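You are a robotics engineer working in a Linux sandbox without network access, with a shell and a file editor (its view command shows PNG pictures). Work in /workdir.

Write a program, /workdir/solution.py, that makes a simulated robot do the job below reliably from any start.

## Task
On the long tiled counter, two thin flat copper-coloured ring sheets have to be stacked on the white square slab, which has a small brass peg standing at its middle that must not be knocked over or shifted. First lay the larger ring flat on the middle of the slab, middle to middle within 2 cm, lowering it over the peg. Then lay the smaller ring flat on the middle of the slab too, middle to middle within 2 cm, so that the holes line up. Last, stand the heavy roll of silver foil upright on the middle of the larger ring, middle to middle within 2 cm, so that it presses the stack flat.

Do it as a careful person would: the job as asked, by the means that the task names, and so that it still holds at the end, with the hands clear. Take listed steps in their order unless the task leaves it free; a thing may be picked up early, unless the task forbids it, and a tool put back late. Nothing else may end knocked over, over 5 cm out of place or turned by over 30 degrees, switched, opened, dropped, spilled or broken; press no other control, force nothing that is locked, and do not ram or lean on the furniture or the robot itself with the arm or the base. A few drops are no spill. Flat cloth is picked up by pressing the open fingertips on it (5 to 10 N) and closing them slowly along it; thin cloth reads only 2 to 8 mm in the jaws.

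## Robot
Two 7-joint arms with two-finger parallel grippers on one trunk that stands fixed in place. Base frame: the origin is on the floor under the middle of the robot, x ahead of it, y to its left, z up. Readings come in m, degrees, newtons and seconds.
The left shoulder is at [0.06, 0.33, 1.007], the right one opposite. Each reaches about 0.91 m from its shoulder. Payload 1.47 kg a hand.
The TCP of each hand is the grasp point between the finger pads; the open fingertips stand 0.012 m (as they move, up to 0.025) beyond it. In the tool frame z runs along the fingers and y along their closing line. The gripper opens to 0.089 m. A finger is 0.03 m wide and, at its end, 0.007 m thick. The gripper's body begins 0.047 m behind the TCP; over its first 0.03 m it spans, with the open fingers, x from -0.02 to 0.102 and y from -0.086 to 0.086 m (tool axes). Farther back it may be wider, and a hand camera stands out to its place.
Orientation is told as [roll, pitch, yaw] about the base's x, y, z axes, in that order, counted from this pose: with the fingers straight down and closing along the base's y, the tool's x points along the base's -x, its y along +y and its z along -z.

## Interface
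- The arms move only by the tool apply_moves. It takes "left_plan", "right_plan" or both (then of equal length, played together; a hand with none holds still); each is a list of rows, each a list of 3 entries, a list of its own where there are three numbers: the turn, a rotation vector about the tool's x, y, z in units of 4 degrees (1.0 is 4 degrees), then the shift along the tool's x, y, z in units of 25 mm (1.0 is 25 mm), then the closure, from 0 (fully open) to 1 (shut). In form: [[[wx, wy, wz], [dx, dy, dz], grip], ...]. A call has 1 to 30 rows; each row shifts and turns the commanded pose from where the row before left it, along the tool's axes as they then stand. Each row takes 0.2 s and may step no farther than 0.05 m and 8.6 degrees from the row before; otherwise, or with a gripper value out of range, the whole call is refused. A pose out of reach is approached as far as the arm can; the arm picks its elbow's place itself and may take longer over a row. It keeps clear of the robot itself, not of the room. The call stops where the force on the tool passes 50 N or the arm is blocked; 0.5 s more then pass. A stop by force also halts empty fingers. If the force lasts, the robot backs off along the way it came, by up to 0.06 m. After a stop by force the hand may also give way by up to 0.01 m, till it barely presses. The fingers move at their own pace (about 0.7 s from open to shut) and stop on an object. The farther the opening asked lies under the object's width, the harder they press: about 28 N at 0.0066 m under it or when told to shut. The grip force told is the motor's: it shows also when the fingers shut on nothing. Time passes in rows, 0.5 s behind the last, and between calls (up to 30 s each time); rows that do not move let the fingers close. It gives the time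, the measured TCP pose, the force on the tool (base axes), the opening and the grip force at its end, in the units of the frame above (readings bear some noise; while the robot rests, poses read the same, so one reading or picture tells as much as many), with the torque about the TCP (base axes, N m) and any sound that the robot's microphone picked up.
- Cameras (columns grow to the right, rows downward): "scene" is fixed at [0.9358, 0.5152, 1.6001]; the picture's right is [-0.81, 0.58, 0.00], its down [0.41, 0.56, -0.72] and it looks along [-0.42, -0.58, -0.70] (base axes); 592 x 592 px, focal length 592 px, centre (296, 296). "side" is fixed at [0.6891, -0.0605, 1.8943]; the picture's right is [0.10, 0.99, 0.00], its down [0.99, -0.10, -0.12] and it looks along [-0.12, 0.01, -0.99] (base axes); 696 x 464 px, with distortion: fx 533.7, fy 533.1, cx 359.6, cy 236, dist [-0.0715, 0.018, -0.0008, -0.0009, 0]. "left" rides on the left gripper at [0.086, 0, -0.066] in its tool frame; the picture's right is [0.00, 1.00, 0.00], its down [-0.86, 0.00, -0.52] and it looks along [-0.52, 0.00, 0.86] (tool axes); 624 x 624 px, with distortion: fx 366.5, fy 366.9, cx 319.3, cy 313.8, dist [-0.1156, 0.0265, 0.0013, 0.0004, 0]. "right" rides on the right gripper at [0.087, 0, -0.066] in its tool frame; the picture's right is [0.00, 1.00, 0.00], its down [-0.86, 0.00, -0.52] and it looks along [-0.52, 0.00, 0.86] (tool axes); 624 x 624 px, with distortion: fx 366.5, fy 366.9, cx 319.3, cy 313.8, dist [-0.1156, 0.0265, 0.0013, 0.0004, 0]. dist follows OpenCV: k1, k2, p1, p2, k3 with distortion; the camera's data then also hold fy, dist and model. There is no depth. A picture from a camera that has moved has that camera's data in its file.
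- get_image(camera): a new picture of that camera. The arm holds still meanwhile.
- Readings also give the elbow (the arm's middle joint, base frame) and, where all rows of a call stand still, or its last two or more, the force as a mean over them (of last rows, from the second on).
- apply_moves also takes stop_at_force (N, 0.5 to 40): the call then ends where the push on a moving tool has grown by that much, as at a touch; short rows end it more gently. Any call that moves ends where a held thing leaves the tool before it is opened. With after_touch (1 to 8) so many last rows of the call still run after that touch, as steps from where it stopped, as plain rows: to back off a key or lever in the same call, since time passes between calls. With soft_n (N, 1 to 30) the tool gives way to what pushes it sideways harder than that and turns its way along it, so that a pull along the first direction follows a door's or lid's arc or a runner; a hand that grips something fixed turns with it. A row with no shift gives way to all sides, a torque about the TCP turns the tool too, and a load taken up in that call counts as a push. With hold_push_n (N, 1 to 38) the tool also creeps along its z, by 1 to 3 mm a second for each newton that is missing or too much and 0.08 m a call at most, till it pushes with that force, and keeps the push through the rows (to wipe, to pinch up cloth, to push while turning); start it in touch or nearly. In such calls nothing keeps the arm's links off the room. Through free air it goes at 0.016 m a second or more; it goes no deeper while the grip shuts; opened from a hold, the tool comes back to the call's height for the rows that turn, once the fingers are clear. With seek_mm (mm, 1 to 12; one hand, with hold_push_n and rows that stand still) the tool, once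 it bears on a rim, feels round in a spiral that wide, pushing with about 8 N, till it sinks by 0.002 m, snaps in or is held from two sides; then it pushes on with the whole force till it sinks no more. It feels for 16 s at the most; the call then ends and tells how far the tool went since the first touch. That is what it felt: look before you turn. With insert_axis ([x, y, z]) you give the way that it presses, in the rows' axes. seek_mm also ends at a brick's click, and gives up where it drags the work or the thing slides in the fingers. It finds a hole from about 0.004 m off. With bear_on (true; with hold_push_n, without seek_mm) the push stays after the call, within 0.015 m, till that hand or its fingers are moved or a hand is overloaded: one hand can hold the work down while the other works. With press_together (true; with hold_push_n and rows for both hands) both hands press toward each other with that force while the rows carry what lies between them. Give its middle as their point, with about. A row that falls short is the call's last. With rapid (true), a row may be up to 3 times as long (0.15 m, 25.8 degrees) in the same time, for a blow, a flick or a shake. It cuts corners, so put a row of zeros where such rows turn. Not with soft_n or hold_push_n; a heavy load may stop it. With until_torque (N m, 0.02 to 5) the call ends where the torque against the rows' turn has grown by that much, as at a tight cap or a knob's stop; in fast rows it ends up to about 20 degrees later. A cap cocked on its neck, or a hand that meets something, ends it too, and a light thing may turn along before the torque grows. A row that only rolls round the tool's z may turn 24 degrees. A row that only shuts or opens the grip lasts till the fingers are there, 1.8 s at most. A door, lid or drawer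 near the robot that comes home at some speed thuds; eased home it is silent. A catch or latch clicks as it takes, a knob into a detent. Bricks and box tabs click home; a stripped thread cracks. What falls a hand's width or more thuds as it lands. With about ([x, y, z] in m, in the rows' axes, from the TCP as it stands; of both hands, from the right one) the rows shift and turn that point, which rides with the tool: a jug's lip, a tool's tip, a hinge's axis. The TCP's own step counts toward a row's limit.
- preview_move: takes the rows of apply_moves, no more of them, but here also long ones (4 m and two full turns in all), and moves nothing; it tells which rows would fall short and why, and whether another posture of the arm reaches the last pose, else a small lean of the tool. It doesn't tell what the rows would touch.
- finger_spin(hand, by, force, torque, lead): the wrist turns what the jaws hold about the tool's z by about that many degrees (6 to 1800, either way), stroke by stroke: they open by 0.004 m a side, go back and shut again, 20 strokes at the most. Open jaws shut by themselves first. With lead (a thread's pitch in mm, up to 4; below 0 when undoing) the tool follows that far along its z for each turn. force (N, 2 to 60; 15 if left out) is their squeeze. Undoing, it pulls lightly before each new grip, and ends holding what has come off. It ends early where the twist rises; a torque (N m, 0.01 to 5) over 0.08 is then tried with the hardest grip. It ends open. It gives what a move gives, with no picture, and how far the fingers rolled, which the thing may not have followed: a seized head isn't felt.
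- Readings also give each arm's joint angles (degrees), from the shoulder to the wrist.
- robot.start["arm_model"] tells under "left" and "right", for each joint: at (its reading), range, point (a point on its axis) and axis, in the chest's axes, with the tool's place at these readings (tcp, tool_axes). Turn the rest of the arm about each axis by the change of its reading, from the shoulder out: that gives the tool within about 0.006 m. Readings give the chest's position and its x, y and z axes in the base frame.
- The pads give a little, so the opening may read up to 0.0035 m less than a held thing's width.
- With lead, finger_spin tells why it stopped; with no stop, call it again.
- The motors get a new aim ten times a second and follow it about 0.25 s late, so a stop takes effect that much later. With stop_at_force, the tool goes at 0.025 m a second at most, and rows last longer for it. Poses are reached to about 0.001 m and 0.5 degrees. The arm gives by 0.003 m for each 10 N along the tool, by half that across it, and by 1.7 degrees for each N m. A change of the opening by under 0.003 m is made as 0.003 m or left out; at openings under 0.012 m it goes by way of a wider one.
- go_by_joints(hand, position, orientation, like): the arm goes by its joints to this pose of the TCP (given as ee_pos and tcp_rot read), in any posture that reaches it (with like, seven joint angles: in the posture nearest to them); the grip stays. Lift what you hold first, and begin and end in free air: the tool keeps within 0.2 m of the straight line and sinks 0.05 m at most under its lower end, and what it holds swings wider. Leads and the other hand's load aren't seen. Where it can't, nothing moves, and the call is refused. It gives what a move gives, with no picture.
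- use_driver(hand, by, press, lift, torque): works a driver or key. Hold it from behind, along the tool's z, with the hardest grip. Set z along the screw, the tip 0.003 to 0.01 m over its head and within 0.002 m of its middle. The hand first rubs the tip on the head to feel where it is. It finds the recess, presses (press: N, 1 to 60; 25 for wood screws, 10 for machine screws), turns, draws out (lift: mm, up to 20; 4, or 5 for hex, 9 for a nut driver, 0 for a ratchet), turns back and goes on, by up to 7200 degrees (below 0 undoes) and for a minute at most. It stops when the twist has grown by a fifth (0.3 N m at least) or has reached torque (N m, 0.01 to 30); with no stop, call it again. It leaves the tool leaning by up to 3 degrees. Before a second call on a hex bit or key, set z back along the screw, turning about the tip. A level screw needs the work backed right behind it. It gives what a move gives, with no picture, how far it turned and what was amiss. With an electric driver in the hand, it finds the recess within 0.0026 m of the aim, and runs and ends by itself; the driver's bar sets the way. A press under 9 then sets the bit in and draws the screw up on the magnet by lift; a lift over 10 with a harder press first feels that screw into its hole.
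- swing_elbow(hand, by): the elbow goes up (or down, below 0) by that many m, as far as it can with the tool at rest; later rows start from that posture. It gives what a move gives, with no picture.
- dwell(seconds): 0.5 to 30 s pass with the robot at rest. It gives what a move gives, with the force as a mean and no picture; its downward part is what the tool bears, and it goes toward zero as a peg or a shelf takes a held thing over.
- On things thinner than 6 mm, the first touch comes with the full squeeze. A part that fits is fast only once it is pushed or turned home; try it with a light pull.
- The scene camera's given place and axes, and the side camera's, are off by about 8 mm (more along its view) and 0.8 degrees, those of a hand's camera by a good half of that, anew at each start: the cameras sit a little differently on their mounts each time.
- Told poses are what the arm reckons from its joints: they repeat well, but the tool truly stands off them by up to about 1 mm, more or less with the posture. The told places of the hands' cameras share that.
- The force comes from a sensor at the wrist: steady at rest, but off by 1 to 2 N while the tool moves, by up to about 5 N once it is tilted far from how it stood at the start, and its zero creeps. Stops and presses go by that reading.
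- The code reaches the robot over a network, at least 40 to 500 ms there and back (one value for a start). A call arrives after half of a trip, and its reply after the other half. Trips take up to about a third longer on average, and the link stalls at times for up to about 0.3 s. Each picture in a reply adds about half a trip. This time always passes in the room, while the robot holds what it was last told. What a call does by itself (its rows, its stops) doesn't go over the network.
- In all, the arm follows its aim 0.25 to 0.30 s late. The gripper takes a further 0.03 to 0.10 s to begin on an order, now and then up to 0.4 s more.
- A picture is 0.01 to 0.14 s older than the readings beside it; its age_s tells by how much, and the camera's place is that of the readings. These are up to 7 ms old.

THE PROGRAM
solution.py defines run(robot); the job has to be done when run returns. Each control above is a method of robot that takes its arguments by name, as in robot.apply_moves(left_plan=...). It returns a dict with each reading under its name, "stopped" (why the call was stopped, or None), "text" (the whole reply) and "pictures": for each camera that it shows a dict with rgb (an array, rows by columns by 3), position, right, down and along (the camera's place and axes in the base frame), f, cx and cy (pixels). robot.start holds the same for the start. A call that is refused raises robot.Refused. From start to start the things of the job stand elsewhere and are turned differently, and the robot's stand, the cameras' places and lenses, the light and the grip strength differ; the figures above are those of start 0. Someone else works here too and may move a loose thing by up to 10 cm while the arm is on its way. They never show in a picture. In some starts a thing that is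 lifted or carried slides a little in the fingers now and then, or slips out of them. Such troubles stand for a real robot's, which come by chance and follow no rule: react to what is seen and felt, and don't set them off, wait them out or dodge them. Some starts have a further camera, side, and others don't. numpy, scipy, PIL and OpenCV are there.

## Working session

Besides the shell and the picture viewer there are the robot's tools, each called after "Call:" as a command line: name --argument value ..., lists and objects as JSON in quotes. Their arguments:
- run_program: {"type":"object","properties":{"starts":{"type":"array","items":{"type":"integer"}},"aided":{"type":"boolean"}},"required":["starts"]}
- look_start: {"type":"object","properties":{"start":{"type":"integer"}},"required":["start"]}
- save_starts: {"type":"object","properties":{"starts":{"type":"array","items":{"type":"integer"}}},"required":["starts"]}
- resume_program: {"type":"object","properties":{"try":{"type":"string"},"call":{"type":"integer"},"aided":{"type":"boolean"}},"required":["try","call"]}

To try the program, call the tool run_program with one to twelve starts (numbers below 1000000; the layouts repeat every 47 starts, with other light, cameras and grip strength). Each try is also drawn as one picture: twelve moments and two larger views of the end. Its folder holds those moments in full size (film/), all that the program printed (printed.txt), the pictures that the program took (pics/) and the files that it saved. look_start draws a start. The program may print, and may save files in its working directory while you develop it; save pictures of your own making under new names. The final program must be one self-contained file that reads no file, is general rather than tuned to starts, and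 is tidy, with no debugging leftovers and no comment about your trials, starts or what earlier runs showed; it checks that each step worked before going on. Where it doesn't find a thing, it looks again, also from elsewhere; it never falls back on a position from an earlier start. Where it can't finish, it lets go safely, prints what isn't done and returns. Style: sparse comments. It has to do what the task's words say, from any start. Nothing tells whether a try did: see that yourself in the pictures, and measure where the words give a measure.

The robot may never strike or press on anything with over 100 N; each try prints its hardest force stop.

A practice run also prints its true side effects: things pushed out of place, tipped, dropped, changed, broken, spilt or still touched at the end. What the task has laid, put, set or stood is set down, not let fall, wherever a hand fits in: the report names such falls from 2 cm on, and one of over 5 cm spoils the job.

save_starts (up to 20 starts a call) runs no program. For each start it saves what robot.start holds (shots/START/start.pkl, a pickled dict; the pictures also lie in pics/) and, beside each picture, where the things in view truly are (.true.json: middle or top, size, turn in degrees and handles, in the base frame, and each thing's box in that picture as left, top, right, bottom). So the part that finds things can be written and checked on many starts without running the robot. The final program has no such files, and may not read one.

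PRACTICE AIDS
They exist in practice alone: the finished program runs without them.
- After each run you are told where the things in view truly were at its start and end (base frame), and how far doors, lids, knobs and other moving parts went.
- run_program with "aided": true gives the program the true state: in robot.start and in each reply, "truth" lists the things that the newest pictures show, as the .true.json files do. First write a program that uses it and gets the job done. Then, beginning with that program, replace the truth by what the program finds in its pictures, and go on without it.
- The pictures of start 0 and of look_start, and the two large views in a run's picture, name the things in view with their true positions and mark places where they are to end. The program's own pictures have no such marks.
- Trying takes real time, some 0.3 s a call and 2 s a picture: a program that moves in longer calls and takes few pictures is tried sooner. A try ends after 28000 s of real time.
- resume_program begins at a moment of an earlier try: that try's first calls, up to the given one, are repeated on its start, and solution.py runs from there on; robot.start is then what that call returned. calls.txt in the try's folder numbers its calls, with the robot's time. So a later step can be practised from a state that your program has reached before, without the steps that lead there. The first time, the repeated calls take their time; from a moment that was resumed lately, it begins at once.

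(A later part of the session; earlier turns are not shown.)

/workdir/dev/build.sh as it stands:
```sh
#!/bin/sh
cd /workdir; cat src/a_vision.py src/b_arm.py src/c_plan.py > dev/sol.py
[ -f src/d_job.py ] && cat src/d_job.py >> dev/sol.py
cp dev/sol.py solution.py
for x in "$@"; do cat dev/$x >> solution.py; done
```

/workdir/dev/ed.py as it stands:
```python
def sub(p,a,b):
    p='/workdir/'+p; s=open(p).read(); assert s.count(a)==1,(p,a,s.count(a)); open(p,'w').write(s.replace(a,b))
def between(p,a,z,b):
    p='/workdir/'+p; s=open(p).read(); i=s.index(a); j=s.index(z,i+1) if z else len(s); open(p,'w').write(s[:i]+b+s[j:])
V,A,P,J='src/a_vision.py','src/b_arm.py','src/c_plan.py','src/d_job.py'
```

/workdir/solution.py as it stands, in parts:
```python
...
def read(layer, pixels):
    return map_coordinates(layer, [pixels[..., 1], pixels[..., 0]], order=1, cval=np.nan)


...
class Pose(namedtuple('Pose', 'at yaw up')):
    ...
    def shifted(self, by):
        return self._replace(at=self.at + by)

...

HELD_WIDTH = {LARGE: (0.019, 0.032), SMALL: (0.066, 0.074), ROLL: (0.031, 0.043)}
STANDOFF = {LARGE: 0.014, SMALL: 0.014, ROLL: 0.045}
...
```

```bash
cd /workdir; cat src/d_job.py
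```

```text
# ---------------------------------------------------------------- the job

SURE = {LARGE: 0.75, SMALL: 0.75, ROLL: 0.6, PEG: 0.5}
LIKELY = {LARGE: 0.45, SMALL: 0.5, ROLL: 0.35, PEG: 0.3}
WHOLE_COUNTER = (np.array([0.7, 0, 0]), (0.4, 0.8))


class Job:
    def __init__(self, robot):
        self.robot = robot
        self.arms = {name: Arm(robot, name) for name in SHOULDERS}
        self.fixed = {name: np.zeros(3) for name in robot.start['pictures'] if name not in SHOULDERS}
        self.bench = Bench()
        self.slab_known = False
        self.parked = set()
        self.spins = cycle((180, 110, 250))

    # ------------------------------------------------------------ finding

    def fixed_view(self, name):
        view = View(self.robot.get_image(camera=name)['pictures'][name])
        view.position += self.fixed[name]
        return view

    def find_counter(self, views):
        """The rings' known sizes tell how far away the counter is."""
        middle, half = WHOLE_COUNTER
        heights = []
        for view in views:
            for part in (LARGE, SMALL):
                finds = [spot(view, part, at_height(middle, z), half, 0.004) for z in np.arange(0.7, 1.06, 0.05)]
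                top, score = max(finds, key=lambda find: find[1])
                place = score > SURE[part] and fit_part(view, part, Place(top, UP))
                if place:
                    heights.append(place.top[2] - part.height)
        if heights:
            self.bench.counter = float(np.median(heights))

    def sight(self, view, part, least, area=WHOLE_COUNTER):
        bench = self.bench
        level = bench.slab + PEG.height / 2 if part is PEG else bench.counter + part.height
        top, score = spot(view, part, at_height(area[0], level), area[1])
        return at_height(top, level + PEG.height / 2 * (part is PEG)) if score > least[part] else None

    def note(self, views, parts, least):
        """Take each part's place from the first view that shows it; tell which ones were not seen."""
        missing = []
        for part in parts:
            top = next((top for view in views if (top := self.sight(view, part, least)) is not None), None)
            if top is None:
                missing.append(part)
            else:
                self.bench.places[part] = Place(top, UP)
        return missing

    def sweep(self):
        """Views from the hands, high over the counter."""
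        for hand, y in (('left', 0.45), ('left', 0.1), ('right', -0.1), ('right', -0.45)):
            at = np.array([0.56, y, 1.2])
            toward = azimuth(hand, at)
            yield self.visit(hand, Pose(at, toward - 180, leaning(toward, 35))).look()

    def search(self, parts):
        """Look for things again: with the hands out of the fixed cameras' way, then from the hands."""
        self.park(*SHOULDERS)
        views = [self.fixed_view(name) for name in self.fixed]
        missing = self.note(views, parts, SURE)
        for view in self.sweep() if missing else []:
            views.insert(0, view)
            missing = self.note([view], missing, SURE)
            if not missing:
                break
        missing = self.note(views, missing, LIKELY)
        if missing:
            raise Stuck('cannot find the ' + ', '.join(part.name for part in missing))

    def survey(self):
        bench, pictures = self.bench, self.robot.start['pictures']
        near = [arm.view_of(pictures[name]) for name, arm in self.arms.items() if name in pictures]
        far = {name: View(pictures[name]) for name in self.fixed}
        self.find_counter(near + list(far.values()))
        if bench.counter is None:
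            near = list(self.sweep())
            self.find_counter(near)
        if bench.counter is None:
            raise Trouble('cannot find the rings')
        missing = self.note(near, PARTS + (PEG,), SURE)
        for name, view in far.items():
            seen = [(place.top, self.sight(view, part, SURE)) for part, place in bench.places.items()]
            errors = [true - top for true, top in seen if top is not None and norm(true - top) < 0.07]
            if errors:
                self.fixed[name] = np.median(errors, axis=0)
                view.position += self.fixed[name]
        missing = self.note(list(far.values()), missing, SURE)
        if missing:
            self.search(missing)
        for view in near + list(far.values()):
            bench.note_bare(view)
        self.examine_slab(near + list(far.values()))

    def find_peg(self, view, half):
        top = self.sight(view, PEG, LIKELY, (self.bench.peg, (half, half)))
        return None if top is None else fit_peg(view, top)

    def measure_peg(self, view):
        top = self.find_peg(view, 0.14)
        if top is not None:
            self.bench.places[PEG] = Place(top, UP)
        return top is not None

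    def examine_slab(self, views):
        bench = self.bench
        for spin in (180, 110, 250):
            hand = min(SHOULDERS, key=lambda hand: norm(flat(bench.peg - SHOULDERS[hand])))
            view = self.look_at(hand, bench.peg, azimuth(hand, bench.peg) - spin)
            if self.measure_peg(view):
                bench.turn, self.slab_known = slab_turn(views + [view], at_height(bench.peg, bench.slab)), True
                return
            self.search([PEG])
        raise Stuck('cannot make out the peg')

    def measure(self, view, part, half=0.14):
        """The place of a part that lies near where it was last seen."""
        bench, known = self.bench, self.bench.places[part]
        if part is SMALL:
            view.mask(LARGE, bench.places[LARGE].top)
        top, score = spot(view, part, known.top, (half, half), normal=known.normal)
        place = fit_part(view, part, Place(top, known.normal), 5) if score > LIKELY[part] / 2 else None
        if place and part is ROLL:
            rest = bench.nearest_rest(part, place)
            if norm(rest.top - place.top) < 0.012 or not self.may_lean(part, place):
                return fit_part(view, part, Place(slide_to(view, place.top, rest.top[2]), rest.normal), 2)
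        if place is None or (tilt_of(place.normal) > 2.5 and self.may_lean(part, place)):
            return place
        return fit_part(view, part, Place(place.top, UP))

    def may_lean(self, part, place):
        over_edge = 0 < self.bench.off_slab(place.top) < part.outer + 0.015
        return over_edge or norm(flat(place.top - self.bench.peg)) < part.outer + LARGE.outer + 0.015

    def watch_others(self, view, busy):
        """Someone may have moved a thing that the hand has to get past."""
        for part in PARTS:
            if part is not busy and part not in self.bench.stack:
                known = self.bench.places[part].top
                top = self.sight(view, part, SURE, (known, (0.15, 0.15)))
                if top is not None and norm(flat(top - known)) > 0.04 * norm(view.position - top):
                    self.bench.places[part] = Place(top, UP)

    def glance(self, busy):
        near_roll = norm(flat(self.bench.places[ROLL].top - self.bench.places[busy].top)) < 0.35
        if busy is not ROLL and near_roll:
            for name in list(self.fixed)[:1]:
                self.watch_others(self.fixed_view(name), busy)

    def examine(self, hand, part, yaw):
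        bench = self.bench
        view = self.look_at(hand, bench.places[part].top, yaw)
        if self.lies_stacked(view, part):
            return
        place = self.measure(view, part)
        if place is None:
            self.search([part])
            raise Trouble('it was not where it had been')
        if part is not ROLL and bench.off_slab(place.top) > part.outer and abs(place.top[2] - part.height - bench.counter) < 0.03:
            bench.set_counter(place.top[2] - part.height)
        bench.places[part] = place
        self.watch_others(view, part)

    def lies_stacked(self, view, part):
        """If the part lies flat round the peg, count it as stacked."""
        bench = self.bench
        top = at_height(bench.peg, bench.stack_top + part.height)
        if part is SMALL:
            peg = self.find_peg(view, 0.02)
            top = top if peg is None else at_height(peg, top[2])
            cover, beyond = (view.sample(view.warm, top + circle(36) * radius) > 0.25 for radius in (0.016, 0.064))
            good = peg is not None and cover.mean() > 0.9 and beyond.mean() < 0.1
        else:
            guess, score = spot(view, part, top, (0.045, 0.045))
            place = score > LIKELY[part] and fit_part(view, part, Place(guess, UP))
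            good = place and abs(place.top[2] - top[2]) < (0.008 if part is ROLL else 0.005)
            top = slide_to(view, place.top, top[2]) if good else top
            good = good and norm(flat(top - bench.peg)) < 0.015
        if good:
            bench.places[part] = Place(top, UP)
            bench.stack.append(part)
        return bool(good)

    # ------------------------------------------------------------ getting about

    def rise(self, arm, first=0.0):
        """Back out along the fingers, then go up clear of everything."""
        if first:
            arm.move(arm.pose.back(first), step=0.006)
        if self.bench.counter is not None and arm.pose.at[2] < self.bench.counter + 0.115:
            below = at_height(arm.pose.points(np.array([0.02, 0, 0.02])), self.bench.counter)
            arm.move(self.bench.lookout(arm.name, below, arm.pose.yaw) or arm.pose.shifted(UP * 0.1), step=0.02)

    def park(self, *hands):
        for hand in hands:
            if hand not in self.parked:
                arm, at = self.arms[hand], np.array([0.36, 1.5 * SHOULDERS[hand][1], 1.17])
                self.rise(arm)
                toward = azimuth(hand, at)
                arm.move(Pose(at, np.clip(arm.pose.yaw, toward - 300, toward - 60), UP), opening=OPEN)
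                if arm.twist > 30:
                    arm.untwist()
                self.parked.add(hand)

    def visit(self, hand, pose, opening=None):
        if pose is None:
            raise Trouble('it is out of reach')
        arm = self.arms[hand]
        self.park(*(other for other in SHOULDERS if other != hand))
        self.parked.discard(hand)
        self.rise(arm)
        if arm.twist < 90:
            arm.move(pose, opening=opening)
        if arm.twist > 70:
            self.park(hand)
            self.parked.discard(hand)
            arm.move(pose, opening=opening)
        return arm

    def look_at(self, hand, point, yaw):
        return self.visit(hand, self.bench.lookout(hand, point, yaw), OPEN).look()

    # ------------------------------------------------------------ handling

    def close_in(self, step, part, opening, lift):
        """Stop just short of the step's pose, look once more and correct the aim."""
        bench, before = self.bench, self.bench.places[part]
        arm = self.visit(step.hand, bench.lookout(step.hand, before.top, step.pose.yaw), opening)
        if arm.move(step.pose.shifted(lift), step=0.005, guard=8):
            raise Trouble('something is in the way')
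        view = arm.look()
        place = self.measure(view, part, 0.03) or self.measure(view, part)
        if place is None:
            raise Trouble('it is no longer there')
        bench.places[part] = place
        if norm(flat(place.top - before.top)) > 0.005:
            raise Trouble('it has been moved')
        pose = step.pose.shifted(place.top - before.top)
        arm.settle_on(pose.shifted(lift * 0.999))
        return arm, pose

    def take(self, step):
        grip, part = step.grip, step.grip.part
        least, most = HELD_WIDTH[part]
        self.bench.tried.append(step.pose)
        arm, pose = self.close_in(step, part, grip.opening, step.pose.up * STANDOFF[part])
        self.glance(part)
        if part is ROLL:
            if arm.move(pose, step=0.004, guard=6):
                raise Trouble('the finger missed the core')
            arm.set_fingers(0.03, rows=6)
        elif arm.move(pose.back(-0.003), step=0.002, guard=3):
            if (arm.pose.at - pose.at) @ pose.up > 0.005:
                raise Trouble('the fingers came down on something')
            arm.move(arm.pose.back(-0.001), pressing=True)
        arm.set_fingers(least - 0.006)
        if not least < arm.width < most:
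            arm.set_fingers(grip.opening)
            raise Trouble('the fingers did not get hold of it')
        deeper = 0 if part is ROLL else tip_length(arm.width) - tip_length(grip.opening)
        arm.grip = grip._replace(opening=arm.width, top=grip.top + UP * deeper)
        way = self.bench.way_out(pose, arm.grip)
        arm.origin = way[-1]
        arm.move(*way, step=0.012)
        self.check_hold(arm)
        return arm

    def check_hold(self, arm):
        least, most = HELD_WIDTH[arm.grip.part]
        if not least < arm.width < most:
            arm.grip, arm.lost = None, arm.grip
            raise Trouble('it slipped out of the fingers')

    def measure_held(self, arm, view):
        grip, tool, part = arm.grip, arm.measured(), arm.grip.part
        self.check_hold(arm)
        guess = Place(tool.points(grip.top), tool.axes @ grip.normal)
        place = fit_part(view, part, guess, 5)
        if place is None:
            sags = np.arange(-0.005, 0.035, 0.005) if part is ROLL else [0]
            finds = [spot(view, part, guess.top - tool.up * sag, (0.01, 0.01), normal=guess.normal) for sag in sags]
            fits = (fit_part(view, part, guess._replace(top=top), 5) for top, _ in sorted(finds, key=lambda find: -find[1]))
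            place = next(filter(None, fits), None)
        if place and np.degrees(norm(place.normal - tool.up)) < 4:
            place = fit_part(view, part, Place(place.top, tool.up))
        if place:
            arm.grip = grip._replace(top=(place.top - tool.at) @ tool.axes, normal=place.normal @ tool.axes)
        return bool(place)

    def check_seat(self, arm):
        view = arm.look()
        if not self.measure_held(arm, view):
            raise Trouble('cannot see how it lies in the fingers')
        if arm.grip.part is ROLL and arm.grip.top[2] > 0.004:
            raise Trouble('it has sagged in the fingers')
        return view

    def carry(self, arm, route, watchful=True):
        """Carry gently; the roll can sag in the fingers unfelt, so it is looked at on the way."""
        if not route:
            raise Trouble('there is no clear way')
        way = [pose for a, b in zip([arm.pose] + route, route) for pose in a.toward(b, 0.012, 4)]
        stalls = 0
        while way:
            leg = way[:6] if watchful and arm.grip.part is ROLL and len(way) > 7 else way
            poses = [self.bench.low(pose, arm.grip) for pose in [arm.pose] + leg]
            jolted = arm.move(*poses, step=0.015, guard=5)
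            self.check_hold(arm)
            passed = np.argmin([arm.pose.distance(pose) for pose in poses]) if jolted else len(leg)
            way, stalls = way[passed:], stalls + 1 if jolted and passed < 2 else 0
            if stalls > 2:
                raise Trouble('something is in its way')
            if way and watchful:
                self.check_seat(arm)

    def lower(self, arm, floor):
        """Go down to a touch; tell whether it came where the floor is."""
        def height():
            return arm.pose.points(loaded_points(arm.grip))[:, 2].min() - floor

        heavy = arm.grip.part is ROLL
        for _ in range(3 if heavy else 1):
            touched = arm.shift(-UP * (height() + 0.012), step=0.003 if heavy else 0.002, guard=7 if heavy else 3)
            if heavy and height() > 0.004:
                self.measure_held(arm, arm.look())
            if height() < 0.006:
                return touched
            arm.shift(UP * 0.002)
        return False

    def release(self, arm):
        part, lean, arm.grip = arm.grip.part, tilt_of(arm.pose.up), None
        arm.opening = arm.width - 0.003
        if part is ROLL:
            arm.set_fingers(roll_opening(lean), rows=4 + int(lean / 2))
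        else:
            arm.set_fingers(arm.width + 0.006)
        self.rise(arm, STANDOFF[part])

    def bring_to_peg(self, arm):
        """Carry the part to beside the peg and measure both in one picture."""
        bench = self.bench
        for looks in range(5):
            plan = bench.delivery(arm.name, arm.grip, arm.pose)
            if plan is None:
                break
            delivery, route = plan
            if looks and arm.pose.distance(delivery.beside) < 0.02:
                return delivery
            self.carry(arm, route)
            arm.move(delivery.beside, step=0.012)
            self.slab_known = self.measure_peg(self.check_seat(arm))
            if not self.slab_known:
                raise Trouble('cannot see the peg')
        raise Trouble('there is no way to the peg')

    def stack(self, step):
        bench, arm, part = self.bench, self.take(step), step.grip.part
        _, _, beside, over = self.bring_to_peg(arm)
        try:
            arm.move(beside, step=0.012)
            arm.settle_on(over)
            if not self.lower(arm, bench.stack_top):
                raise Trouble('it did not go down over the peg')
        except Trouble:
            if arm.grip:
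                clear = arm.pose._replace(at=at_height(arm.pose.at, over.at[2] + 0.01))
                arm.move(clear, beside.shifted(UP * 0.01), step=0.008)
            raise
        bench.places[part] = Place(at_height(bench.peg, bench.stack_top + part.height), UP)
        self.release(arm)
        self.examine(arm.name, part, arm.pose.yaw)

    def carry_to(self, arm, pose, watchful=True):
        bench, grip = self.bench, arm.grip
        self.carry(arm, bench.route(arm.name, grip, bench.low(arm.pose, grip), bench.low(pose, grip)), watchful)

    def put_down(self, arm):
        """Set the part down where it is; an early touch has to be felt twice to count."""
        part, top = arm.grip.part, arm.pose.points(arm.grip.top)
        floor = self.bench.support(top)
        self.bench.places[part] = Place(at_height(top, floor + part.height), UP)
        if not self.lower(arm, floor):
            self.lower(arm, self.bench.counter)
        self.release(arm)

    def drag(self, step, part):
        bench = self.bench
        arm, pose = self.close_in(step, part, step.opening, UP * 0.014)
        before = bench.places[ROLL]
        self.glance(part)
        if bench.places[ROLL] is not before:
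            raise Trouble('the roll has been moved')
        if not arm.move(pose.shifted(-UP * 0.007), step=0.002, guard=2.5):
            raise Trouble('the fingertip found no counter')
        arm.shift(UP * 0.0008, pressing=True)
        start, way = arm.pose.at, flat(step.end.at - pose.at)
        arm.shift(way, step=0.005, guard=12)
        bench.places[part] = Place(bench.places[part].top + flat(arm.pose.at - start), UP)
        arm.shift(UP * 0.014 - unit(way) * 0.002, step=0.007)

    def recover(self, part):
        """Leave nothing in the fingers and get the hand clear."""
        bench = self.bench
        for arm in self.arms.values():
            with suppress(Trouble):
                if arm.grip:
                    self.carry_to(arm, bench.rest_pose(arm.grip, arm.pose, arm.origin), watchful=False)
            with suppress(Trouble):
                if arm.grip:
                    self.put_down(arm)
            if arm.lost:
                below = arm.pose.points(arm.lost.top)
                bench.places[part], arm.lost = Place(at_height(below, bench.support(below) + part.height), UP), None
            if arm.pose.at[2] < bench.counter + 0.115:
                self.rise(arm, STANDOFF[part])

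    def advance(self, part):
        """Look at the part, then do the next step with it."""
        if not self.slab_known:
            self.examine_slab([])
        bench, top = self.bench, self.bench.places[part].top
        step = bench.next_step(part)
        hand = step.hand if step else min(SHOULDERS, key=lambda hand: norm(top - SHOULDERS[hand]))
        self.examine(hand, part, step.pose.yaw if step else azimuth(hand, top) - next(self.spins))
        if part in bench.stack:
            return
        step = bench.next_step(part)
        if step is None:
            raise Stuck('no hand can get at it')
        if step.hand != hand and norm(bench.places[part].top - top) > 0.003:
            return
        if isinstance(step, Drag):
            self.drag(step, part)
        elif isinstance(step, Relay):
            arm = self.take(step)
            self.carry_to(arm, step.end)
            self.put_down(arm)
        else:
            self.stack(step)

    def work(self):
        self.survey()
        for part in PARTS:
            patience = 24
            while part not in self.bench.stack:
                if patience <= 0:
                    return
                patience -= 1
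                try:
                    self.advance(part)
                except Trouble as trouble:
                    print(f'{part.name}: {trouble}')
                    patience -= 7 * isinstance(trouble, Stuck)
                    self.recover(part)


def run(robot):
    job = Job(robot)
    for action in (job.work, lambda: job.park(*SHOULDERS)):
        try:
            action()
        except Trouble as trouble:
            print(f'Stopped: {trouble}')
    left = [part.name for part in PARTS if part not in job.bench.stack]
    print('Not stacked: ' + ', '.join(left) if left else 'Both rings and the roll are stacked over the peg.')
```

```bash
cd /workdir/dev; python3 - <<'E'
from ed import *
sub(P,"SMALL: (0.066, 0.074)","SMALL: (0.063, 0.074)")
sub(J,"pose.shifted(lift * 0.999)","pose.shifted(lift)")
E
cd ..; sh dev/build.sh dbg.py; python3 -c "import ast;ast.parse(open('solution.py').read())"; cat dev/dbg.py; cat dev/lg.sh
```

```text
# ---- development wrapper
import builtins, pickle, traceback, time as _time
def log(*a):
    with open('log.txt','a') as f: builtins.print(*a,file=f)
def print(*a):
    builtins.print(*a); log('PRINT',*a)
def mm(v): return np.round(np.asarray(v,float)*1000,1).tolist()
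TN={LARGE:'large bath ring',SMALL:'small bath ring',ROLL:'foil roll',PEG:'brass weight'}
class Spy:
    def __init__(s,r): s.r=r; s.start=r.start; s.Refused=r.Refused; s.n=0; s.last={}; s.cmd={}; s.calls=0; s.truth={t['name']:t for t in r.start.get('truth',[])}; s.fresh=set(s.truth)
    def apply_moves(s,**k):
        o=s.r.apply_moves(**k); s.calls+=1; h='left' if 'left_plan' in k else 'right'
        rd=lambda o:[np.array(o[h+'_ee_pos'],float),Rotation.from_euler('xyz',o[h+'_tcp_rot'],degrees=True).as_matrix()@DOWN]
        c=s.cmd.setdefault(h,rd(s.start))
        for w,d,_ in k[h+'_plan']: c[0]=c[0]+c[1]@np.array(d)*0.025; c[1]=c[1]@Rotation.from_rotvec(np.array(w)*4,degrees=True).as_matrix()
        m=rd(o); res=mm(m[0]-c[0]),np.round(Rotation.from_matrix(m[1]@c[1].T).as_rotvec(degrees=True),1).tolist()
        if o['stopped']: c[0]=m[0]
        open('res.txt','a').write(f"{s.calls} {h[0]} n{len(k[h+'_plan'])} g{k.get('stop_at_force','')} {res} {'STOP' if o['stopped'] else ''}\n")
        log(f"   #{s.calls} t{o['time']:.1f} {h[0]} n{len(k[h+'_plan'])} g{k.get('stop_at_force','')} p{mm(o[h+'_ee_pos'])} r{o[h+'_tcp_rot']} F{o[h+'_ft_force']} T{o[h+'_ft_torque']} w{o[h+'_gripper_width']} {o[h+'_gripper_force']} j{round(o[h+'_joint angles'][0])},{round(o[h+'_joint angles'][1])}",(o['stopped'] or '')[:160]); return o
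    def go_by_joints(s,**k):
        o=s.r.go_by_joints(**k); s.calls+=1; log(f"   #{s.calls} UNTWIST",k['hand'],o[k['hand']+'_joint angles'],o['stopped']); return o
    def get_image(s,camera):
        o=s.r.get_image(camera=camera); s.calls+=1
        s.fresh={t['name'] for t in o.get('truth',[])}
        for t in o.get('truth',[]): s.truth[t['name']]=t
        pickle.dump((o['pictures'][camera],{k:v for k,v in o.items() if k!='pictures'}),open(f'p{s.n:03d}_{camera}.pkl','wb'))
        now={n[:5]:(t['centre'],t['tilt']) for n,t in s.truth.items()}
        log(f'   #{s.calls} pic {s.n} {camera}',{n:v for n,v in now.items() if s.last.get(n)!=v} or ''); s.last=now; s.n+=1; return o
def _err(job,part,top):
    t=job.robot.truth.get(TN[part])
    return '' if t is None else f'err {mm(top-np.array(t["centre"])-UP*part.height/2)}'
def _wrap(cls,name,after):
    f=getattr(cls,name)
    def g(self,*a,**k):
        t=_time.process_time(); r=f(self,*a,**k); after(self,a,r,_time.process_time()-t); return r
    setattr(cls,name,g)
_wrap(Job,'measure',lambda j,a,r,t:log('measure',a[1].name,r and (mm(r.top),round(tilt_of(r.normal),1),_err(j,a[1],r.top))))
_wrap(Job,'measure_peg',lambda j,a,r,t:log('peg',r,mm(j.bench.peg),_err(j,PEG,j.bench.peg)))
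_wrap(Job,'measure_held',lambda j,a,r,t:log('held',mm(a[0].grip.top),np.round(a[0].grip.normal,2),_err(j,a[0].grip.part,a[0].measured().points(a[0].grip.top))))
_wrap(Job,'lies_stacked',lambda j,a,r,t:r and log('STACKED',a[1].name,mm(j.bench.places[a[1]].top-j.bench.peg)))
_wrap(Job,'survey',lambda j,a,r,t:log('survey',j.bench.counter,j.bench.turn,{p.name:(mm(q.top),_err(j,p,q.top)) for p,q in j.bench.places.items()},{k:mm(v) for k,v in j.fixed.items()},[a.mount_error and mm(a.mount_error[0]) for a in j.arms.values()],f'{t:.1f}s'))
_wrap(Job,'lower',lambda j,a,r,t:log('lower',r,mm(a[0].pose.points(loaded_points(a[0].grip))[:,2].min()-a[1]),'lean',round(tilt_of(a[0].pose.up))))
_wrap(Bench,'next_step',lambda b,a,r,t:log('STEP',a[0].name,r and (type(r).__name__,r.hand,mm(r.pose.at),round(r.pose.yaw),round(tilt_of(r.pose.up)),mm(r.end.at) if hasattr(r,'end') else ''),f'{t:.1f}s'))
_run=run
def run(robot):
    try: _run(Spy(robot))
    except Exception: log(traceback.format_exc()); raise
#!/bin/sh
# short log
for d in "$@"; do echo "=== $d"; sed -E "s/np.float64//g; s/ T\[[^]]*\]//; s/stopped in row/STOP/; s/\((left|right) hand\): the force on the tool.*//" runs/$d/log.txt | cut -c1-230; done
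```

Call:
run_program --starts '[14,17,0,16,33,20,21,23]' --aided true

```text
start 14: the program ran to its end; ended at 264 s after 113 calls; force stops 0; side effects: none; picture: runs/029_start14/film.png
truly, at the start (base frame, m): large bath ring middle [0.698, 0.248, 0.891], turned -119.0 degrees; ointment slab middle [0.679, 0.05, 0.896], turned -90.0 degrees; small bath ring middle [0.793, -0.238, 0.891], turned 9.0 degrees; foil roll middle [0.659, -0.175, 0.922], turned 88.0 degrees; brass weight middle [0.679, 0.05, 0.912], turned 180.0 degrees
truly, at the end (base frame, m): large bath ring middle [0.671, 0.051, 0.903], turned -121.0 degrees; ointment slab middle [0.679, 0.05, 0.896], turned -90.0 degrees; small bath ring middle [0.679, 0.048, 0.906], turned 178.0 degrees; foil roll middle [0.674, 0.048, 0.94], turned 95.0 degrees; brass weight middle [0.679, 0.05, 0.912], turned 180.0 degrees
Both rings and the roll are stacked over the peg.

start 17: the program ran to its end; ended at 320 s after 146 calls; force stops 0; side effects: none; picture: runs/029_start17/film.png
truly, at the start (base frame, m): large bath ring middle [0.743, 0.056, 0.891], turned 0.0 degrees; ointment slab middle [0.68, -0.136, 0.896], turned -90.0 degrees; small bath ring middle [0.497, -0.19, 0.891], turned -179.0 degrees; foil roll middle [0.549, -0.485, 0.922], turned -81.0 degrees; brass weight middle [0.68, -0.136, 0.912], turned 180.0 degrees
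truly, at the end (base frame, m): large bath ring middle [0.672, -0.137, 0.903], turned -28.0 degrees; ointment slab middle [0.68, -0.136, 0.896], turned -90.0 degrees; small bath ring middle [0.68, -0.136, 0.906], turned -155.0 degrees; foil roll middle [0.679, -0.135, 0.94], turned -80.0 degrees; brass weight middle [0.68, -0.136, 0.912], turned 180.0 degrees
large ring: it has been moved
small ring: it slipped out of the fingers
small ring: it slipped out of the fingers
Both rings and the roll are stacked over the peg.

start 0: the program ran to its end; ended at 252 s after 128 calls; force stops 0; side effects: none; picture: runs/029_start0/film.png
truly, at the start (base frame, m): large bath ring middle [0.556, 0.162, 0.891], turned -67.0 degrees; ointment slab middle [0.776, 0.05, 0.896], turned -90.0 degrees; small bath ring middle [0.798, -0.204, 0.891], turned -97.0 degrees; foil roll middle [0.604, -0.216, 0.922], turned -43.0 degrees; brass weight middle [0.776, 0.05, 0.912], turned 180.0 degrees
truly, at the end (base frame, m): large bath ring middle [0.768, 0.051, 0.903], turned -61.0 degrees; ointment slab middle [0.776, 0.05, 0.896], turned -90.0 degrees; small bath ring middle [0.776, 0.05, 0.906], turned -124.0 degrees; foil roll middle [0.771, 0.049, 0.94], turned -35.0 degrees; brass weight middle [0.776, 0.05, 0.912], turned 180.0 degrees
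small ring: it slipped out of the fingers
Both rings and the roll are stacked over the peg.

start 16: the program ran to its end; ended at 246 s after 116 calls; force stops 0; side effects: none; picture: runs/029_start16/film.png
truly, at the start (base frame, m): large bath ring middle [0.564, 0.267, 0.891], turned -38.0 degrees; ointment slab middle [0.764, 0.05, 0.896], turned -90.0 degrees; small bath ring middle [0.73, -0.186, 0.891], turned 143.0 degrees; foil roll middle [0.57, -0.181, 0.922], turned 87.0 degrees; brass weight middle [0.764, 0.05, 0.912], turned 180.0 degrees
truly, at the end (base frame, m): large bath ring middle [0.756, 0.051, 0.903], turned -43.0 degrees; ointment slab middle [0.764, 0.05, 0.896], turned -90.0 degrees; small bath ring middle [0.762, 0.05, 0.906], turned 109.0 degrees; foil roll middle [0.758, 0.049, 0.94], turned 103.0 degrees; brass weight middle [0.764, 0.05, 0.912], turned 180.0 degrees
Both rings and the roll are stacked over the peg.

start 33: the program ran to its end; ended at 239 s after 95 calls; force stops 0; side effects: none; picture: runs/029_start33/film.png
truly, at the start (base frame, m): large bath ring middle [0.561, 0.095, 0.891], turned 123.0 degrees; ointment slab middle [0.789, 0.0, 0.896], turned -90.0 degrees; small bath ring middle [0.914, -0.254, 0.891], turned 121.0 degrees; foil roll middle [0.695, -0.257, 0.922], turned -60.0 degrees; brass weight middle [0.789, 0.0, 0.912], turned 180.0 degrees
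truly, at the end (base frame, m): large bath ring middle [0.783, -0.005, 0.903], turned 119.0 degrees; ointment slab middle [0.789, 0.0, 0.896], turned -90.0 degrees; small bath ring middle [0.788, -0.001, 0.906], turned 172.0 degrees; foil roll middle [0.782, -0.004, 0.94], turned -55.0 degrees; brass weight middle [0.789, 0.0, 0.912], turned 180.0 degrees
Both rings and the roll are stacked over the peg.

start 20: the program ran to its end; ended at 168 s after 92 calls; force stops 0; side effects: none; picture: runs/029_start20/film.png
truly, at the start (base frame, m): large bath ring middle [0.61, 0.499, 0.891], turned 144.0 degrees; ointment slab middle [0.68, 0.198, 0.896], turned -90.0 degrees; small bath ring middle [0.66, 0.008, 0.891], turned 180.0 degrees; foil roll middle [0.535, -0.056, 0.922], turned -107.0 degrees; brass weight middle [0.68, 0.198, 0.912], turned 180.0 degrees
truly, at the end (base frame, m): large bath ring middle [0.673, 0.197, 0.903], turned 132.0 degrees; ointment slab middle [0.68, 0.198, 0.896], turned -90.0 degrees; small bath ring middle [0.68, 0.198, 0.906], turned -140.0 degrees; foil roll middle [0.682, 0.198, 0.94], turned -94.0 degrees; brass weight middle [0.68, 0.198, 0.912], turned 180.0 degrees
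small ring: it slipped out of the fingers
Both rings and the roll are stacked over the peg.

start 21: the program ran to its end; ended at 181 s after 94 calls; force stops 0; side effects: none; picture: runs/029_start21/film.png
truly, at the start (base frame, m): large bath ring middle [0.481, 0.414, 0.891], turned 122.0 degrees; ointment slab middle [0.68, 0.192, 0.896], turned -90.0 degrees; small bath ring middle [0.66, 0.002, 0.891], turned 180.0 degrees; foil roll middle [0.653, -0.145, 0.922], turned -101.0 degrees; brass weight middle [0.68, 0.192, 0.912], turned 180.0 degrees
truly, at the end (base frame, m): large bath ring middle [0.673, 0.189, 0.903], turned 128.0 degrees; ointment slab middle [0.68, 0.192, 0.896], turned -90.0 degrees; small bath ring middle [0.679, 0.191, 0.906], turned -74.0 degrees; foil roll middle [0.681, 0.192, 0.94], turned -67.0 degrees; brass weight middle [0.68, 0.192, 0.912], turned 180.0 degrees
Both rings and the roll are stacked over the peg.

start 23: the program ran to its end; ended at 150 s after 80 calls; force stops 0; side effects: none; picture: runs/029_start23/film.png
truly, at the start (base frame, m): large bath ring middle [0.6, 0.182, 0.891], turned 165.0 degrees; ointment slab middle [0.68, -0.084, 0.896], turned -90.0 degrees; small bath ring middle [0.668, -0.299, 0.891], turned 71.0 degrees; foil roll middle [0.515, -0.346, 0.922], turned 136.0 degrees; brass weight middle [0.68, -0.084, 0.912], turned 180.0 degrees
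truly, at the end (base frame, m): large bath ring middle [0.673, -0.081, 0.903], turned 156.0 degrees; ointment slab middle [0.68, -0.084, 0.896], turned -90.0 degrees; small bath ring middle [0.68, -0.083, 0.906], turned 134.0 degrees; foil roll middle [0.68, -0.084, 0.94], turned 131.0 degrees; brass weight middle [0.68, -0.084, 0.912], turned 180.0 degrees
Both rings and the roll are stacked over the peg.
```

```bash
cd /workdir; for s in 17 0 20; do sh dev/lg.sh 029_start$s | grep -B7 -A4 "slipped" | cut -c1-210; echo ------; done
```

```text
   #70 t172.4 r n1 g p[496.9, -187.4, 919.5] r[0.1, 0.3, -177.1] F[0.6, 0.0, -0.3] w0.0784 0.0 j2,1 
   #71 pic 14 scene 
   #72 t175.7 r n9 g3 p[496.7, -187.4, 906.9] r[0.1, 0.2, -177.1] F[0.3, -0.3, 0.6] w0.0784 0.1 j2,2 STOP 8 
   #73 t176.9 r n1 g p[497.0, -187.3, 906.8] r[0.0, 0.3, -177.1] F[0.4, -0.3, 1.9] w0.0788 0.1 j2,2 
   #74 t178.5 r n1 g p[497.3, -187.2, 909.2] r[0.0, 0.3, -177.1] F[-0.5, -0.6, 5.5] w0.072 23.6 j2,2 
   #75 t180.1 r n3 g p[496.8, -187.0, 929.8] r[0.0, 0.2, -177.1] F[0.1, 0.1, -1.1] w0.072 24.2 j2,0 
   #76 t183.4 r n13 g5 p[549.2, -166.7, 931.0] r[0.0, 0.3, -177.1] F[0.4, 0.0, 0.0] w0.0564 0.1 j3,11 STOP 6 (right hand): the held thing left the tool; the commanded pose is now the measured one
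PRINT small ring: it slipped out of the fingers
   #77 t185.0 r n3 g p[548.7, -166.6, 945.0] r[-0.1, 0.3, -177.1] F[0.4, 0.1, -0.3] w0.0564 0.0 j3,10 
   #78 t186.8 r n4 g p[548.6, -166.4, 1015.7] r[-0.1, 0.3, -177.1] F[0.2, 0.1, -0.4] w0.0564 0.0 j3,7 
STEP small ring None 0.1s
   #79 t188.8 r n2 g p[530.0, -172.9, 1015.8] r[0.0, 0.3, -161.7] F[0.3, 0.1, -0.2] w0.0888 0.0 j2,3 
--
   #84 t197.8 r n1 g p[530.7, -168.1, 928.5] r[-3.2, 14.3, 168.4] F[0.0, 0.0, 0.0] w0.0788 0.1 j4,-1 
   #85 t199.0 r n1 g p[531.1, -169.0, 927.4] r[-3.2, 14.3, 168.4] F[0.2, -0.1, 0.0] w0.0788 0.2 j4,-1 
   #86 pic 17 scene 
   #87 t202.5 r n9 g3 p[534.2, -169.2, 914.7] r[-3.3, 14.3, 168.4] F[0.3, 0.0, -0.1] w0.0788 0.2 j4,1 STOP 9 
   #88 t203.7 r n1 g p[534.8, -168.3, 914.7] r[-3.3, 14.3, 168.5] F[-1.4, -0.5, 1.6] w0.0788 0.0 j4,1 
   #89 t205.3 r n1 g p[535.1, -164.9, 918.5] r[-3.6, 15.0, 168.8] F[-1.9, 3.0, 6.6] w0.0664 22.3 j4,1 
   #90 t206.8 r n3 g p[534.7, -168.2, 940.8] r[-3.1, 14.7, 168.4] F[0.4, 0.1, -0.1] w0.0616 2.7 j4,-1 
PRINT small ring: it slipped out of the fingers
   #91 t207.6 r n3 g p[534.8, -168.1, 940.5] r[-3.1, 14.6, 168.4] F[0.4, 0.1, -0.1] w0.0568 0.2 j4,-1 STOP 1 (right hand): the held thing left the tool; the commanded pose is now the measured one
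   #92 t209.2 r n3 g p[531.1, -168.1, 954.0] r[-3.1, 14.7, 168.4] F[0.2, 0.0, -0.2] w0.0568 0.0 j4,-3 
   #93 t211.1 r n4 g p[535.1, -169.2, 1015.7] r[-0.1, 0.2, 168.9] F[0.3, 0.1, -0.1] w0.0568 0.0 j4,5 
STEP small ring None 0.1s
------
   #48 t95.1 r n1 g p[725.1, -198.7, 918.3] r[-0.1, 0.1, -168.9] F[0.1, 0.1, 0.4] w0.0788 0.0 j4,48 
   #49 pic 10 scene 
   #50 t97.9 r n9 g3 p[725.8, -198.8, 905.1] r[0.0, 0.0, -168.9] F[-0.3, 0.0, 1.4] w0.0792 0.4 j4,48 STOP 9 
   #51 t98.8 r n1 g p[725.8, -198.7, 905.1] r[0.0, 0.1, -168.9] F[0.1, 0.1, 2.2] w0.0792 0.6 j4,48 
   #52 t100.0 r n1 g p[725.7, -198.4, 908.9] r[0.0, 0.4, -168.9] F[-1.0, 0.2, 7.0] w0.0668 27.2 j4,48 
   #53 t101.2 r n3 g p[725.4, -198.9, 930.6] r[0.3, 0.0, -168.9] F[0.0, 0.1, -0.3] w0.0668 26.9 j5,48 
   #54 t109.3 r n19 g5 p[589.3, -101.4, 929.6] r[0.0, 0.0, -115.0] F[0.0, 0.0, 0.1] w0.0564 0.1 j2,24 STOP 19 (right hand): the held thing left the tool; the commanded pose is now the measured one
PRINT small ring: it slipped out of the fingers
   #55 t110.6 r n3 g p[589.5, -101.0, 943.9] r[0.0, 0.0, -115.0] F[0.2, 0.1, 0.1] w0.0564 0.1 j2,24 
   #56 t112.0 r n4 g p[589.3, -101.1, 1013.3] r[0.0, 0.0, -115.0] F[0.2, 0.0, 0.1] w0.0564 0.0 j3,22 
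STEP small ring ('Grasp', 'left', [589.7, -101.2, 905.3], -114, 0, '') 0.1s
   #57 t116.2 r n13 g p[360.0, -494.4, 1170.1] r[0.2, -0.1, -114.9] F[0.2, 0.2, 0.2] w0.0888 0.1 j-22,-23 
------
measure small ring ([659.4, 7.7, 892.4], (0.0), 'err [-0.6, -0.3, -0.1]')
   #33 t68.2 l n1 g p[660.2, 7.9, 919.5] r[-0.2, 0.2, 167.0] F[0.0, 0.1, 0.0] w0.0788 0.1 j22,49 
   #34 pic 7 scene 
   #35 t71.2 l n9 g3 p[660.4, 8.2, 906.2] r[-0.1, 0.2, 167.0] F[-0.3, 0.7, 0.7] w0.0788 0.1 j22,49 STOP 9 
   #36 t72.1 l n1 g p[660.4, 8.1, 906.1] r[-0.1, 0.2, 166.9] F[-0.1, 0.8, 1.5] w0.0788 0.5 j22,49 
   #37 t73.3 l n1 g p[660.7, 7.7, 908.8] r[0.0, 0.3, 167.0] F[-0.4, 0.6, 5.9] w0.0701 24.8 j22,49 
   #38 t74.9 l n3 g p[660.1, 8.2, 929.8] r[-0.1, 0.3, 167.0] F[-0.2, 0.3, -0.3] w0.0569 0.1 j23,48 STOP 3 (left hand): the held thing left the tool; the commanded pose is now the measured one
PRINT small ring: it slipped out of the fingers
   #39 t76.3 l n3 g p[659.9, 8.5, 943.4] r[-0.1, 0.2, 166.9] F[-0.5, 0.2, -0.1] w0.0569 0.0 j23,49 
   #40 t77.8 l n4 g p[653.4, 11.1, 1013.6] r[0.8, 3.0, 167.0] F[-0.1, 0.0, -0.8] w0.0569 0.0 j23,44 
STEP small ring ('Grasp', 'left', [659.4, 7.7, 905.8], -133, 0, '') 0.1s
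   #41 t80.2 l n8 g p[640.0, -3.1, 1013.9] r[3.3, 1.0, -133.1] F[0.1, 0.7, -0.2] w0.0888 0.1 j29,41 
------
```

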